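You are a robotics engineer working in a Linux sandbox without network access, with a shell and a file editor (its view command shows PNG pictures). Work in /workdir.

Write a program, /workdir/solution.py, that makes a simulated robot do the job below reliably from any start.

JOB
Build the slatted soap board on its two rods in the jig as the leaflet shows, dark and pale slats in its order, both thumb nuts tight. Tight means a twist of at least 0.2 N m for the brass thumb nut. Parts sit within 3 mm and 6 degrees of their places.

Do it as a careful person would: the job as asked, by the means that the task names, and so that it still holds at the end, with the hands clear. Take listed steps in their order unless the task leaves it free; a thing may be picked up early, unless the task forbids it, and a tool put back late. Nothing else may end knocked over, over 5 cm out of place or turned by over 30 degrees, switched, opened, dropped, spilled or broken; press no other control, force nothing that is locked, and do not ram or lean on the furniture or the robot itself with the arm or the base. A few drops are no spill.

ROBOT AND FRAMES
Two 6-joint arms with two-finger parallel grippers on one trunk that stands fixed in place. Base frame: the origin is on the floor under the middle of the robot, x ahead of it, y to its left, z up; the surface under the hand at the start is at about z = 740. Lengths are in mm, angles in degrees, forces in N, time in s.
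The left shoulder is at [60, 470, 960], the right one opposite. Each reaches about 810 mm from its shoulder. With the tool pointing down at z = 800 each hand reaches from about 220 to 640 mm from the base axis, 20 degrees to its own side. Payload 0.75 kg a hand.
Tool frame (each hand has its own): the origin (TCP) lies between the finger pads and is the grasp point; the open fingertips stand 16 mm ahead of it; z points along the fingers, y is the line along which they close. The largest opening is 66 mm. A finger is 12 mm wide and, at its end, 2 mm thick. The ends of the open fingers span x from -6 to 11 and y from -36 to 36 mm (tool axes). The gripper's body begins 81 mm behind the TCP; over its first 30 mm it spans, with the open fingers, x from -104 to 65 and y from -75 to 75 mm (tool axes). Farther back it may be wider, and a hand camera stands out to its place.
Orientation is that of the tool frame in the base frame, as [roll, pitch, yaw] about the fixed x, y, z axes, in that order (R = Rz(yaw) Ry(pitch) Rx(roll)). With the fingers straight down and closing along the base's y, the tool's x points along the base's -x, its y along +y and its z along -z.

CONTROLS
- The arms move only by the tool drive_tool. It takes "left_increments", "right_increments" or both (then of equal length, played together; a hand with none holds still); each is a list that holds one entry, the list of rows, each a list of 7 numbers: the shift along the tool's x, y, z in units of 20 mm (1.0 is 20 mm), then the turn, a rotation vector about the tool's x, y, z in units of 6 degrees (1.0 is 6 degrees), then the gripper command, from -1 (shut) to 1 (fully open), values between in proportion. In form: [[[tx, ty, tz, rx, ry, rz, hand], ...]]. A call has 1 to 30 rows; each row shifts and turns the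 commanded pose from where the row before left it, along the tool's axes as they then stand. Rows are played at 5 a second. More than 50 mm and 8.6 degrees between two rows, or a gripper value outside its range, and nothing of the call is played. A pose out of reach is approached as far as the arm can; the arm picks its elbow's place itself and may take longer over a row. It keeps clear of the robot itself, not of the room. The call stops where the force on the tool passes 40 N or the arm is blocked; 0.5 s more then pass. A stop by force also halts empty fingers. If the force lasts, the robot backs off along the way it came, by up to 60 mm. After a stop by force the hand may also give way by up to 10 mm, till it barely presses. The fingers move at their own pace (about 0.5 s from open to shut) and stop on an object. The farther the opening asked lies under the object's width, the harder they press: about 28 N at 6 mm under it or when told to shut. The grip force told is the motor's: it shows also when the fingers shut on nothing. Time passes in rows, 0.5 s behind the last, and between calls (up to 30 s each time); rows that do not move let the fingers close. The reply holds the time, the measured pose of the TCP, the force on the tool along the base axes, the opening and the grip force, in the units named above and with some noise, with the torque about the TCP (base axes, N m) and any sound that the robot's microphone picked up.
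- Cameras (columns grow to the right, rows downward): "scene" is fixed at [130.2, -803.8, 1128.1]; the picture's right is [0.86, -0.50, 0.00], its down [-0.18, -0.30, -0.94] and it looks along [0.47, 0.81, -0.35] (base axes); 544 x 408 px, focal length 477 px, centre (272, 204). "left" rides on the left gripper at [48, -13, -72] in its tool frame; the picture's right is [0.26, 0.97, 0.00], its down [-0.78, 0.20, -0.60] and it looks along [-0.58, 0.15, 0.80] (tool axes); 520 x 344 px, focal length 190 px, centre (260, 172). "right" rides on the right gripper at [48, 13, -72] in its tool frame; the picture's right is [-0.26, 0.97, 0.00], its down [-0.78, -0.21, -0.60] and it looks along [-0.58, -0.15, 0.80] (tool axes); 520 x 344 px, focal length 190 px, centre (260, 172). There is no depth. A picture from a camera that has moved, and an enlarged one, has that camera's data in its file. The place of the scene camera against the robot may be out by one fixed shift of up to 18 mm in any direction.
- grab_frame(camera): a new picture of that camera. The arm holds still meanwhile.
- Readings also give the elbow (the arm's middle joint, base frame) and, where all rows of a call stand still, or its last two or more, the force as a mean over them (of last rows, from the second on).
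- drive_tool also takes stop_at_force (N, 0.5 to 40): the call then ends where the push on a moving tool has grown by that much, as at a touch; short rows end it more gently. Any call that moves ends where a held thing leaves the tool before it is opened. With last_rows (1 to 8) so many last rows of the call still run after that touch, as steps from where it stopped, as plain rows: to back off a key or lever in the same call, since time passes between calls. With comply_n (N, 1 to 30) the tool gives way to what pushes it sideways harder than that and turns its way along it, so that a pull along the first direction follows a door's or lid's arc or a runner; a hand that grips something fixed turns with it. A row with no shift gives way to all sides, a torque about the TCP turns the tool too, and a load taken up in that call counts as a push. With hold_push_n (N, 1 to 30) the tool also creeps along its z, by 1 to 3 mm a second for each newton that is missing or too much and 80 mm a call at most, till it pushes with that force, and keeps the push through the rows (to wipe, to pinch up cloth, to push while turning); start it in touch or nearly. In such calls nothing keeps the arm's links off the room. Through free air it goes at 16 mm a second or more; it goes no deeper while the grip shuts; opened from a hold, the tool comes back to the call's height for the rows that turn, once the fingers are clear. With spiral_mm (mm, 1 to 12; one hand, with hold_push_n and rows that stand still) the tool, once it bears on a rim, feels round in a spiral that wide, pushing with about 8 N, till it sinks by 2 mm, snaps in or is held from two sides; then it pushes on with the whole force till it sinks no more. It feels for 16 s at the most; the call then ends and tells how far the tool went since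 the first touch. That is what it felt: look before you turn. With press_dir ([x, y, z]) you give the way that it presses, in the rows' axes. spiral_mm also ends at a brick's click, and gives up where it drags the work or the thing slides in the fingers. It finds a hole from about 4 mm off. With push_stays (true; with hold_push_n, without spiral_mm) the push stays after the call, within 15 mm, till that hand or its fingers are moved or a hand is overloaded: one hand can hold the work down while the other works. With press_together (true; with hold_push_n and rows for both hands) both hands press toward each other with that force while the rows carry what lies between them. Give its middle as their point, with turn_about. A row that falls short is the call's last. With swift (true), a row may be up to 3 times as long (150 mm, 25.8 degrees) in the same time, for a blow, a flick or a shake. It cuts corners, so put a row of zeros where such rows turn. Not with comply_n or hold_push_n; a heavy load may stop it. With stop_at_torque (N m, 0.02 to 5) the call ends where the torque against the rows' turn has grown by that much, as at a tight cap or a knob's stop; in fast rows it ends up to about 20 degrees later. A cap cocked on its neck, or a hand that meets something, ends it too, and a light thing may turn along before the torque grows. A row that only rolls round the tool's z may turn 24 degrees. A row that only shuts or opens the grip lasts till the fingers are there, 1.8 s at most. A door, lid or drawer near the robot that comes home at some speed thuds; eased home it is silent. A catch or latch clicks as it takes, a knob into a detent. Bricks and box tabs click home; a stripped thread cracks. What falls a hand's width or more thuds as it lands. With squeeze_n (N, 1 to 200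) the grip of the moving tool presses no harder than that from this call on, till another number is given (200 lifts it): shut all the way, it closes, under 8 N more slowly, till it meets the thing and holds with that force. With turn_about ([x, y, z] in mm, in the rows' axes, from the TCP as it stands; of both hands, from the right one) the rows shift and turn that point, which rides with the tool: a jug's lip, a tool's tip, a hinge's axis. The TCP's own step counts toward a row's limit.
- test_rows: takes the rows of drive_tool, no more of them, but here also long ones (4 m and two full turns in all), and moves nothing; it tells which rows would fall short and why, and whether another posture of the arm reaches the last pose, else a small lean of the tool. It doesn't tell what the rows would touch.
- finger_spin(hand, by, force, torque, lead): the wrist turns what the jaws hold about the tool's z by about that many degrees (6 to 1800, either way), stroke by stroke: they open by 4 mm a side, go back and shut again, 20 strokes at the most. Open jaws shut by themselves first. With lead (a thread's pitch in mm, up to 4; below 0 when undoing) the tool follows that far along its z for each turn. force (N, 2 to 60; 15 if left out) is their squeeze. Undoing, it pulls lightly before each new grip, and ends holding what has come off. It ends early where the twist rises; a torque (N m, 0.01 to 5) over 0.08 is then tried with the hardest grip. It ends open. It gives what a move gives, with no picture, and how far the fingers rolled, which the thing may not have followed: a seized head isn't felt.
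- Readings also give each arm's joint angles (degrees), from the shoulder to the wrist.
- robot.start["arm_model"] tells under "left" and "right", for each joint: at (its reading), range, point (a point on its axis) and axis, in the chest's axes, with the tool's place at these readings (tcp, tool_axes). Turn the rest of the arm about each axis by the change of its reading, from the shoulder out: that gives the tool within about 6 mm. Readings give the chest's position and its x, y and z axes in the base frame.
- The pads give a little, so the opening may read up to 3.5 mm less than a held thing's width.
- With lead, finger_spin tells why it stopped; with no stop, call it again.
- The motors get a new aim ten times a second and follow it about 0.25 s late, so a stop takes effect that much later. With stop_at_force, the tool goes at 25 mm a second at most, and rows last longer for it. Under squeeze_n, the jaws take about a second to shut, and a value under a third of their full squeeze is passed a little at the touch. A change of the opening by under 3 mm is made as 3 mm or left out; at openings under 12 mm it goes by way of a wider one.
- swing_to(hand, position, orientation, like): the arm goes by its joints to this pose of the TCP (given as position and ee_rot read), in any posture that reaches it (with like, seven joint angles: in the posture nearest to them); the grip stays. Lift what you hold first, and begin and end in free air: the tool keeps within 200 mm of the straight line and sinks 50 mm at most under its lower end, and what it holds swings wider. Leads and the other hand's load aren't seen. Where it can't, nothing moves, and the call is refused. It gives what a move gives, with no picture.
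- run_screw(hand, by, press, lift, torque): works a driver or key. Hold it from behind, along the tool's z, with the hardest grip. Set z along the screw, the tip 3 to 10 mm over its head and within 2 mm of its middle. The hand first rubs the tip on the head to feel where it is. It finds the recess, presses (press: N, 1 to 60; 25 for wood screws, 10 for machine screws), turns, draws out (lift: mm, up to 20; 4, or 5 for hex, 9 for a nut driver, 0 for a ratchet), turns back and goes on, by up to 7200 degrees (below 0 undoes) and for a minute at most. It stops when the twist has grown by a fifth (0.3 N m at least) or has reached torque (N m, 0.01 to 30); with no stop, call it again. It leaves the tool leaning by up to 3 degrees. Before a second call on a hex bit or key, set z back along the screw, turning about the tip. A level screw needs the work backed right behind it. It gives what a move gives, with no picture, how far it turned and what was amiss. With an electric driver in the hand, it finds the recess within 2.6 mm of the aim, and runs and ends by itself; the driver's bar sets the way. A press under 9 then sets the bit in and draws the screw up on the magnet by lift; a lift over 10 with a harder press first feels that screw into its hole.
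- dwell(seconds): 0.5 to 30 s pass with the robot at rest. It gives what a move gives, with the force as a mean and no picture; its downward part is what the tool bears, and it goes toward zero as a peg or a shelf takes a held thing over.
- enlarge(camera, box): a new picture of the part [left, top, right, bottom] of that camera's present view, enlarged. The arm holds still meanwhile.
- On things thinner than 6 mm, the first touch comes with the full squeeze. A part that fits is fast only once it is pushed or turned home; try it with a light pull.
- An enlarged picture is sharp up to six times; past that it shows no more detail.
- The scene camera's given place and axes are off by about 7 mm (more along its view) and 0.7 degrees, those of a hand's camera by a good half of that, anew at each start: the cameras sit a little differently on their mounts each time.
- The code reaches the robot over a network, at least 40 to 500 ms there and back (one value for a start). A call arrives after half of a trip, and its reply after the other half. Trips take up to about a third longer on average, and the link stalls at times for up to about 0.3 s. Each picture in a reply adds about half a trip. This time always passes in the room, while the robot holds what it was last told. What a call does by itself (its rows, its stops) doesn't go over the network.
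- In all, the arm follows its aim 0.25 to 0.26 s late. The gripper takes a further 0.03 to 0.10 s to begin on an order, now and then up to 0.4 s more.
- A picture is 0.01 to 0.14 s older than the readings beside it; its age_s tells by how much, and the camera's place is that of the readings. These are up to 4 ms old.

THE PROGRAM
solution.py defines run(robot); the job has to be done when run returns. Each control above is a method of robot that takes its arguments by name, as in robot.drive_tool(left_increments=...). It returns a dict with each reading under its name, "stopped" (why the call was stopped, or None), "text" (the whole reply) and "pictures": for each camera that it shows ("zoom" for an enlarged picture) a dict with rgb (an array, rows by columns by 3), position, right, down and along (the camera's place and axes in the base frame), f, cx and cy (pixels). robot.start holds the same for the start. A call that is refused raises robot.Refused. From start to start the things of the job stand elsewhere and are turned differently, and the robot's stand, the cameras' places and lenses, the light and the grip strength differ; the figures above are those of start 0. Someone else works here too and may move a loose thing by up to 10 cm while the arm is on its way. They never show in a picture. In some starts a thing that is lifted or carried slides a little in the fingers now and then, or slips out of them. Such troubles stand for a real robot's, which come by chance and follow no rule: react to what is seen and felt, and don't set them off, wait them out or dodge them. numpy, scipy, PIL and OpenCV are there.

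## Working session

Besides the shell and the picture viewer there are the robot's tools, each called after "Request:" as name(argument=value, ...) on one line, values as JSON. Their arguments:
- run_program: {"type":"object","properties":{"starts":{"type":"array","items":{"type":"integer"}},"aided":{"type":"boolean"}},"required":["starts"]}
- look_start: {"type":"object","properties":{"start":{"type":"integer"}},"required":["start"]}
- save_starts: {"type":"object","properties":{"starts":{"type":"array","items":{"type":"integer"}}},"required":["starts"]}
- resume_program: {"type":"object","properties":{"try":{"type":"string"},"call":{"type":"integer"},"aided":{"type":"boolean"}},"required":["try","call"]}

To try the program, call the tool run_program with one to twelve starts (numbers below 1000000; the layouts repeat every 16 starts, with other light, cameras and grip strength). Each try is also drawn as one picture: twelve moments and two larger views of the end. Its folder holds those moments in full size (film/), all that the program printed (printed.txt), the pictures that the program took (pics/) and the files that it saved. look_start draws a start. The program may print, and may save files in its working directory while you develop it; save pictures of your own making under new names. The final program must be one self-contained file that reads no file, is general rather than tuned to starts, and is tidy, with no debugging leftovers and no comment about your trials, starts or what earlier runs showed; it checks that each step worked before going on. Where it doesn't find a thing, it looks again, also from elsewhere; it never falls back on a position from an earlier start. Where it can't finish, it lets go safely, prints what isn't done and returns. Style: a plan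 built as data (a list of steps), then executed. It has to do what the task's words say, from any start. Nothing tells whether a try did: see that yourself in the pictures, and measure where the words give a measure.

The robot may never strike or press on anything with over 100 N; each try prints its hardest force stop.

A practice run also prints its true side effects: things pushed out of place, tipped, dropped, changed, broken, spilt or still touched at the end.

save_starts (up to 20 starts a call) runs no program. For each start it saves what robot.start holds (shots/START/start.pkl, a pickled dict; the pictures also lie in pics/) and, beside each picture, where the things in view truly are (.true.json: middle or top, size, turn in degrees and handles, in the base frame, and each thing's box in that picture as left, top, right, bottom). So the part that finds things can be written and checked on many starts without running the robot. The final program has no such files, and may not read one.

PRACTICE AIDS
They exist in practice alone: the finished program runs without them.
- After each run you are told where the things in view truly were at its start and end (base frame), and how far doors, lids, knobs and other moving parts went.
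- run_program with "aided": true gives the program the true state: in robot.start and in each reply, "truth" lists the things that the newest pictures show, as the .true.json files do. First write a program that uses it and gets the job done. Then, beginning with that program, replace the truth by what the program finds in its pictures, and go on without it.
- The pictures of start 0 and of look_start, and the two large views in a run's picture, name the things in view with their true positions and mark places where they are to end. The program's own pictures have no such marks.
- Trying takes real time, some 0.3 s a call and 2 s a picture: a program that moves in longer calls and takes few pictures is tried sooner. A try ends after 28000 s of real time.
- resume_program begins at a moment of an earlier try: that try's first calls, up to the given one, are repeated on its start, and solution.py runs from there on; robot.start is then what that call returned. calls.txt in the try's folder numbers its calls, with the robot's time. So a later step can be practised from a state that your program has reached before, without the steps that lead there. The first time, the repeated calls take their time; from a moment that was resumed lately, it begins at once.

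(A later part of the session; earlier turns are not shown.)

View /workdir/dev/m.png

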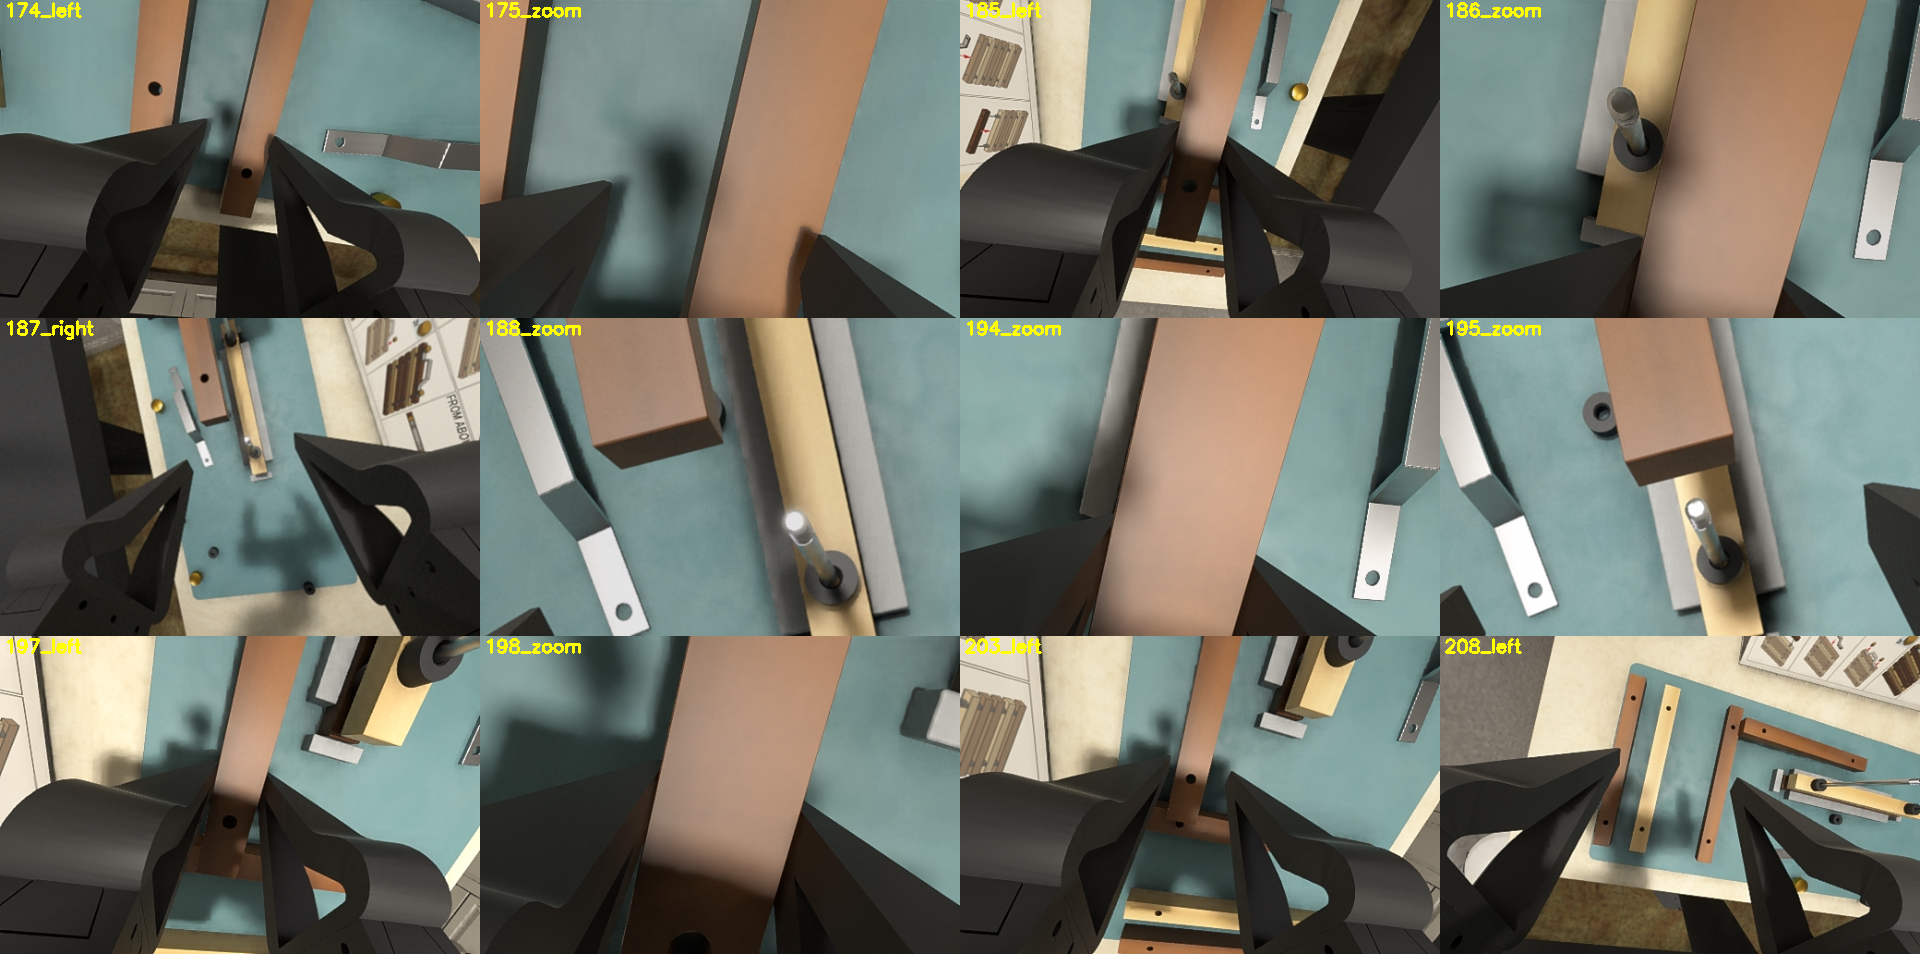

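```bash
cd /workdir; wc -l src/*; cat src/80_skills*
```

```text
   225 src/10_base.py
   241 src/20_vision.py
   178 src/30_calibration.py
   352 src/40_parts.py
   299 src/50_arm.py
   262 src/60_cell.py
   296 src/70_plans.py
   410 src/80_skills.py
   157 src/90_job.py
  2420 total


# ---------------------------------------------------------------------------------------------
# Taking, threading and letting go

SUNK = {"spacer": 3.5, "nut": -0.7, "slat": 3.5, "handle": 4.5}     # under the tip, for a hole that is on
TOO_HIGH = {"spacer": 7.0, "nut": 3.0, "slat": 4.0, "handle": 4.5}  # over its seat, as seen along the rod
CAUGHT = 1.2                    # how far under the tip a nut's thread takes
TAPS = ((0, 0), (0, 0), (0, 1.3), (0, -1.3), (1.3, 0), (-1.3, 0))
TIGHT, FIRM = 0.2, 0.1          # N m: the twist that the job asks for, and one that is more than friction
BEARING = 1.0                   # by which the hand bears down on a nut
GRIP_PLAY = {"spacer": (2.0, 0.5, 1.5, 1.0, 5.0, 0.1), "nut": (2.0, 0.5, 1.5, 1.0, 2.0, 0.1),
             "slat": (3.0, 0.8, 2.0, 0.7, 2.5, 0.8), "handle": (3.0, 0.8, 2.0, 3.0, 3.0, 1.2)}


class Missing(Trouble):
    """A part is not where it was."""


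class Reconsider(Trouble):
    """A step has to be planned anew, but nothing has got lost."""


def tip_under(hole):
    return np.array([0.0, np.sign(hole[1]) * HOLE_AT, ROD_TOP])


def grips(arm, part):
    """Whether the fingers stand as wide as a part."""
    return -4.5 < arm.opening - part.width < 2.0


def holds(arm):
    return arm.load is not None and grips(arm, arm.load)


def check_hold(arm):
    if not holds(arm):
        raise Missing(f"the {arm.load.kind} is not between the fingers")


def measure_grip(arm, pictures):
    """Finds how the load lies in the fingers."""
    part = arm.load
    check_hold(arm)
    lever = np.eye(6)
    lever[:3, 3:] = np.radians(np.cross(np.eye(3), -carry(inverse(arm.grip), PINCH))).T
    cover = lever @ np.diag(np.square(GRIP_PLAY[part.kind])) @ lever.T
    frame, share = fit_part(part, pictures, cover, tries=4)
    if share < 0.6:
        frame, share = fit_part(part, pictures, 6 * cover, tries=12)
    if share < 0.38:
        raise Trouble(f"the {part.kind} in the hand cannot be made out")
    part.frame, arm.grip = frame, inverse(arm.tool()) @ frame


def nearest_turn(part, frame):
    """Of the frames in which a part looks as it does, the nearest to a given one."""
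    frames = part.frame @ symmetries(part.kind, 2)
    return frames[np.linalg.norm((frames - frame)[:, :3, :3], axis=(1, 2)).argmin()]


def take(cell, move):
    """Looks closely at a part and grips it."""
    arm, part, planned = move.arm, move.part, nearest_turn(move.part, move.taken)
    cell.risk(move)
    cell.make_way(arm, [move.taken @ move.style, move.course[0] @ move.style])
    cell.travel(arm, move.approach, move.opening)
    marks = [part.centre] if part.kind in ROUND else carry(part.frame, [[-HOLE_AT, 0, 5], [HOLE_AT, 0, 5]])
    pictures, first_look = cell.gaze(arm.hand, marks), not part.inspected
    if settle_part(part, pictures, 2.5) < 0.5:
        raise Missing(f"the {part.kind} is not where it was")
    part.inspected, part.faint = True, False
    taken = nearest_turn(part, planned) @ inverse(planned) @ move.taken
    tool = taken @ move.style
    if (angle_between(taken[:3, 2], move.taken[:3, 2]) > 10 or cell.clearance(
            arm, arm.joints(tool[None], arm.q), move.opening, cell.obstacles(arm, [part])).min() < -2.5):
        if first_look:
            cell.setbacks.pop()
        raise Reconsider(f"the {part.kind} lies otherwise")
    if np.linalg.norm((drawn_back(tool) - arm.tool())[:3, 3]) > 6:
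        arm.go(arm.line(drawn_back(tool, 20)))
    arm.settle(tool, PINCH, 1.3, tries=3)
    if np.linalg.norm(carry(arm.tool(), PINCH) - carry(tool, PINCH)) > 7:
        draw_back(arm)
        raise Trouble(f"the {arm.hand} hand does not get down to the {part.kind}")
    arm.set_jaws(0.0)
    cell.loose.remove(part)
    middle = carry(inverse(arm.tool()), carry(tool, PINCH))
    arm.load, arm.grip = part, shifted(inverse(arm.tool()) @ taken, -middle[1] * Y)
    check_hold(arm)
    cell.setbacks.pop()


def draw_back(*arms):
    follow({arm: arm.slide(arm.tool()[:3, 2] * -42 + 8 * Z) for arm in arms}, 25.0, free=False)


def let_go(arm, *helpers):
    """Opens the fingers and draws them back, together with a helping hand."""
    arm.set_jaws(min(arm.opening + 11, OPEN))
    arm.load = None
    draw_back(arm, *helpers)


def shift(cell, move):
    """Lays the held part down on the mat."""
    arm, part = move.arm, move.part
    cell.make_way(arm, [move.course[0] @ move.style])
    cell.travel(arm, arm.joints(move.course[0] @ inverse(arm.grip), move.arrival), lead=arm.slide(35 * Z))
    measure_grip(arm, cell.gaze(arm.hand, [carry(arm.tool(), PINCH)]))
    arm.put(move.course[-1], free=False)
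    let_go(arm)
    cell.loose.append(part)
    if settle_part(part, cell.gaze(arm.hand, [part.centre]), 4.0) < 0.5:
        raise Missing(f"the {part.kind} did not stay where it was laid")


def spot_from_above(cell, hand, hole):
    """Brings a hand's camera over the rod that belongs to a hole."""
    tip = tip_under(hole)
    cell.hover(cell.arms[hand], tip * [1, 1.25, 1] + 65 * Z, -90 * np.sign(tip[1]), OPEN)


def staging_posture(cell, move):
    """A posture that holds the load just beside the tips of the rods."""
    arm, part, entry = move.arm, move.part, move.course[0]
    side, gap = np.sign(cell.calibration.mount(arm.hand)[1, 3] * move.style[1, 1]), part.width / 2 + 12
    asides = ([[-gap - 1, 0, 2], [0, -side * gap, 2], [0, side * gap, 2], [gap, 0, 2]] if part.kind in ROUND else
              [[along, way * side * (gap - 1), 4] for way in (-1, 1) for along in (-12, -30)])
    rise = max(0.0, ROD_TOP + ENTRY - carry(entry, part.own_holes())[0, 2])
    for aside in asides + [[0, 0, 8]]:
        q = arm.joints(shifted(entry @ pose(aside), rise * Z) @ inverse(arm.grip), move.arrival)
        if joint_rooms(q).min() > -2:
            return q
    raise Trouble(f"the {arm.hand} arm does not reach the rods")


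def line_up(cell, move):
    """Holds the load where the cameras see both it and the rods; returns which hand sees which hole."""
    arm, part = move.arm, move.part
    if part.kind not in ROUND:
        cell.park(OTHER[arm.hand])
    cell.travel(arm, staging_posture(cell, move), lead=arm.slide(35 * Z))
    check_hold(arm)
    holes = part.holes()
    first = int(np.argmin(holes @ arm.tool()[:3, 2]))
    watchers = [(arm.hand, first)]
    if part.kind not in ROUND:
        spot_from_above(cell, OTHER[arm.hand], holes[1 - first])
        watchers.append((OTHER[arm.hand], 1 - first))
    pictures = []
    for hand, hole in watchers:
        tip = tip_under(holes[hole])
        pictures += cell.gaze(hand, [0.6 * (holes[hole] + HEIGHT[part.kind] * Z) + 0.4 * tip], tip=tip)
    measure_grip(arm, pictures)
    return watchers


def watch(cell, arm, watchers):
    """Measures the grip anew, from close views of the holes."""
    tops = arm.load.holes() + HEIGHT[arm.load.kind] * Z
    measure_grip(arm, [picture for hand, hole in watchers for picture in cell.gaze(
        hand, [tops[hole]], whole=hand == arm.hand and arm.load.kind == "handle")])


def with_holes_at(part, entry, heights):
    """The pose of a part in line with the rods, with its holes so high over their tips."""
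    holes = part.own_holes()
    slope = np.degrees(np.arcsin((heights[0] - heights[-1]) / (2 * HOLE_AT)))
    frame = entry @ pose(rotation=spin(1, slope))
    return shifted(frame, carry(entry, holes.mean(0)) * [1, 1, 0] + (ROD_TOP + np.mean(heights)) * Z
                   - carry(frame, holes.mean(0)))


def is_on(part, hole):
    """Whether a hole of the load has gone over the tip of its rod."""
    holes = part.holes()
    miss, higher = holes[hole] - tip_under(holes[hole]), holes[hole, 2] - holes[:, 2].min()
    play = 1.8 if part.kind == "nut" else 4.0
    return miss[2] < -SUNK[part.kind] and np.hypot(miss[0], miss[1]) < play and higher < 4.5


def enter(cell, move, watchers, hole, over, under):
    """Sets one hole of the load over its rod's tip and lowers it, until it goes on."""
    arm, part, entry = move.arm, move.part, move.course[0]
    alone = hole == watchers[0][1]
    for aside in TAPS:
        aside = entry[:3, :2] @ aside * (part.kind != "nut")
        high, low = (shifted(with_holes_at(part, entry, heights), aside) for heights in (over, under))
        arm.settle(high @ inverse(arm.grip), carry(arm.grip, part.own_holes()[hole]), 1.0, free=alone)
        arm.put(low, 8.0, free=False)
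        watch(cell, arm, watchers)
        if is_on(part, hole):
            return
        rise = ROD_TOP + over[hole] - part.holes()[hole, 2]
        arm.put(shifted(part.frame, rise * Z) if alone else high, free=False)
    raise Trouble(f"the {part.kind} does not go on the rod")


def sighted(cell, part, hands, cover):
    """The pose of a part on the rods, and the share that fits, as the hands see it; one hand a hole."""
    tops = part.holes() + HEIGHT[part.kind] * Z
    pictures = [picture for hand, hole in hands for picture in cell.gaze(hand, [tops[hole]])]
    return fit_part(part, pictures, cover, tries=3 if cover.max() < 5 else 12)


def rests_at(cell, part, hands):
    """Whether the cameras of the hands show a part in its place."""
    frame, share = sighted(cell, part, hands, np.diag([1.5, 1.5, 2.0, 2.0, 1.0, 0.5]) ** 2)
    miss = carry(frame, part.own_holes()) - part.holes()
    return share > 0.55 and np.all((miss > [-3, -3, -6]) & (miss < [3, 3, TOO_HIGH[part.kind]]))


def look_down_on(cell, part):
    """Brings a camera over each hole of a part on the rods; returns which hand sees which hole."""
    watchers = [("left" if hole[1] > 0 else "right", k) for k, hole in enumerate(part.holes())]
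    if part.kind in ROUND:
        cell.park(OTHER[watchers[0][0]])
    for hand, hole in watchers:
        spot_from_above(cell, hand, part.holes()[hole])
    return watchers


def work_ends(cell, slat, stations):
    """Leads the shut fingertips of both hands over the ends of a slat on the rods, in step.

    A station tells how far out from their pressing points they are, how far both are to the left,
    and their height, which is kept to what the arms reach.
    """
    top, goals, shortest = slat.centre[2] + SLAT[2], {}, 0.0
    for arm in cell.arms.values():
        posture, goals[arm], short = plan_pressing(cell, arm, top)
        cell.travel(arm, posture, 0.0)
        shortest = max(shortest, short)
    with suppress(Trouble):
        for out, left, height in stations:
            follow({arm: arm.line(shifted(goal, [0, out * np.sign(ROD_Y[arm.hand]) + left,
                                                 max(height - top, shortest - 4)]))
                    for arm, goal in goals.items()}, 12.0, free=False)
    draw_back(*goals)


def press_home(cell, slat):
    """Rubs along a slat that may hang on the tips and presses down one that may stick aslant."""
    rubs = [(0, left, ROD_TOP - 3) for left in (0, -7, 7, 0)]
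    work_ends(cell, slat, rubs + [(0, 0, slat.centre[2])])


def nudge_free(cell, slat):
    """Nudges a slat that hangs on the tips from one end and from the other."""
    nudges = [(28, left, ROD_TOP - 9) for left in (0, -12, 12, 0)]
    work_ends(cell, slat, [(28, 0, ROD_TOP + 12)] + nudges)


def confirm_seat(cell, watchers=()):
    """Looks whether the part that was let go on the rods has its place.

    A slat is helped to it; a handle that lies beside a rod is listed to be taken again.
    """
    part = cell.threaded
    seated = (watchers and rests_at(cell, part, watchers)) or rests_at(cell, part, look_down_on(cell, part))
    for remedy in (press_home, nudge_free, press_home) if part.kind == "slat" else ():
        if not seated:
            remedy(cell, part)
            seated = rests_at(cell, part, look_down_on(cell, part))
    cell.threaded = None
    if not seated and part.kind == "handle":
        part.frame, share = sighted(cell, part, look_down_on(cell, part), np.diag([2, 6, 4, 4, 2, 3.5]) ** 2)
        if share > 0.55:
            part.out_of_way = True
            cell.loose.append(part)
            raise Reconsider("the handle lies beside its place")
    if not seated:
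        raise Missing(f"the {part.kind} has not come to its place")
    cell.stack.append(part)


def lead_down(cell, move, seat):
    """Leads a slat down the rods with the other hand on its far end, which keeps it from jamming."""
    arm, slat, helper = move.arm, move.part, cell.arms[OTHER[move.arm.hand]]
    posture, seated, short = plan_pressing(cell, helper, seat[2, 3] + SLAT[2])
    cell.travel(helper, posture, 0.0)
    far = slat.holes()[np.argmax(slat.holes()[:, 1] * ROD_Y[helper.hand])]
    helper.go(helper.line(shifted(seated, (far[2] + SLAT[2] - seat[2, 3]) * Z)), 10.0, free=False)
    left = move.course[-1][2, 3] - seat[2, 3]
    follow({arm: arm.line(shifted(move.course[-1], max(short - left, 0) * Z) @ inverse(arm.grip)),
            helper: helper.line(shifted(seated, (max(short, left) - 1) * Z))}, 14.0, free=False)


def enter_both(cell, move, watchers):
    """Gets a slat or the handle over the tips aslant, one hole after the other."""
    first = watchers[0][1]
    order = 1 - 2 * first
    for _ in range(3):
        enter(cell, move, watchers, first, [4.0, 16.0][::order], [-7.0, 5.0][::order])
        enter(cell, move, watchers, 1 - first, [-7.0, 5.0][::order], [-7.5, -8.5][::order])
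        if is_on(move.part, first):
            return
    raise Trouble(f"the {move.part.kind} does not go on both rods")


def thread(cell, move, seat):
    """Puts the held spacer, slat or handle on the rods, leads it down and lets it go."""
    arm, part = move.arm, move.part
    watchers = line_up(cell, move)
    if part.kind in ROUND:
        enter(cell, move, watchers, 0, [4.0], [-8.0])
    else:
        enter_both(cell, move, watchers)
    with suppress(Trouble):
        if part.kind == "slat":
            lead_down(cell, move, seat)
        else:
            arm.put(move.course[-1], 22.0, free=False)
    cell.threaded = Part(part.kind, pose(seat[:3, 3], move.course[-1][:3, :3]), part.shade)
    let_go(*(cell.arms[hand] for hand, _ in watchers))
    confirm_seat(cell, watchers)


def stroke_angle(move):
    return angle_between(*move.course[[0, -1], :3, 0])


def stroke_path(move, grip, centre):
    """Postures that turn a nut at a place clockwise by one stroke."""
    turns = spin(2, np.linspace(0, -stroke_angle(move), 25)) @ move.course[0, :3, :3]
    path = move.arm.joints(pose(centre - BEARING * Z, turns) @ inverse(grip), move.arrival)
    if joint_rooms(path).min() < -7:
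        raise Reconsider(f"the {move.arm.hand} arm cannot make the stroke")
    return path


def twist(move, path, opening, stepwise=False):
    """Makes a stroke; returns the torque about the rod that the arm tells after its last row, or each."""
    arm, felt = move.arm, {}
    commands = np.array(arm.steer(arm.paced(path[1:], int(stroke_angle(move) / 8 + 1.8)))[0])
    for rows in np.array_split(np.arange(len(commands)), len(commands) if stepwise else 1):
        if arm.play(commands[rows], repeat(opening)):
            break
        reply, lever = arm.cell.reply, (arm.tool()[:3, 3] - move.part.centre) / 1000
        felt[rows[-1]] = (reply[arm.hand + "_wrist_torque"]
                          + np.cross(lever, reply[arm.hand + "_contact_force"]))[2]
    return felt


def stroke(move, opening, stepwise):
    """Opens the fingers, goes back, takes an opening and makes the next stroke about the nut."""
    arm = move.arm
    path = stroke_path(move, inverse(move.style), move.part.centre + move.trim * Z)
    back = path[np.abs(path - arm.q).max(1).argmin()::-1]
    back = arm.steer([arm.q, *arm.paced(back, arm.row_count(back, 44.0))])[0]
    stopped = arm.play(back[:1] + back + back[-1:] * 2, [move.opening] * (len(back) + 2) + [opening])
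    if stopped or not (opening or grips(arm, move.part)):
        raise Reconsider(stopped or f"the fingers stand {arm.opening:.0f} mm apart and do not hold the nut")
    if not opening:
        sunk = arm.tool(path[0])[2, 3] - move.trim - arm.tool()[2, 3]
        move.trim = np.clip(move.trim + sunk / 2, -4, 4)
    return twist(move, path, opening, stepwise)


def start_nut(cell, move):
    """Sets the held nut on its rod and gives it a first turn."""
    arm, nut = move.arm, move.part
    watchers = line_up(cell, move)
    enter(cell, move, watchers, 0, [4.0], [-4.0])
    caught = shifted(move.course[0], -CAUGHT * Z)
    with suppress(Trouble):
        twist(move, stroke_path(move, arm.grip, caught[:3, 3]), 0.0)
    cell.threaded = Part(nut.kind, caught)
    let_go(arm)
    confirm_seat(cell, watchers)


def run_down(move, seat):
    """Turns a nut, stroke by stroke, until it has stood firm in three of them and taken the full twist.

    A stroke with open fingers tells the share of the torque that is the arm's own friction.
    """
    nut, sink = move.part, PITCH * stroke_angle(move) / 360
    idle, firm = stroke(move, move.opening, stepwise=True), 0
    needed = int((nut.centre[2] - seat[2, 3]) / sink) + 2
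    for count in range(needed + 8):
        told = stroke(move, 0.0, stepwise=firm > 0 or count >= needed)
        felt = [told[row] - idle[row] for row in told if row in idle]
        nut.centre[2] = max(nut.centre[2] - sink, seat[2, 3])
        firm = firm + 1 if not felt or np.mean(felt) > FIRM else 0
        if firm >= 3 and len(felt) > 3 and max(felt) >= TIGHT:
            return max(felt)
    raise Reconsider("the nut does not take the twist")


def turn_tight(cell, move, seat):
    """Turns the nut on a rod down to its seat and tight."""
    arm, nut = move.arm, move.part
    cell.risk(move)
    cell.make_way(arm, move.course @ move.style)
    cell.travel(arm, move.approach, move.opening)
    if not rests_at(cell, nut, [(arm.hand, 0)]):
        raise Reconsider("the nut cannot be made out on its rod")
    try:
        arm.go(arm.line(pose(nut.centre, move.taken[:3, :3]) @ move.style))
        torque = run_down(move, seat)
    finally:
        let_go(arm)
    nut.frame = seat.copy()
    if not rests_at(cell, nut, [(arm.hand, 0)]):
        raise Reconsider("the nut has not come down to its place")
    cell.setbacks.pop()
    print(f"A thumb nut has taken a twist of about {torque:.2f} N m.")
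```

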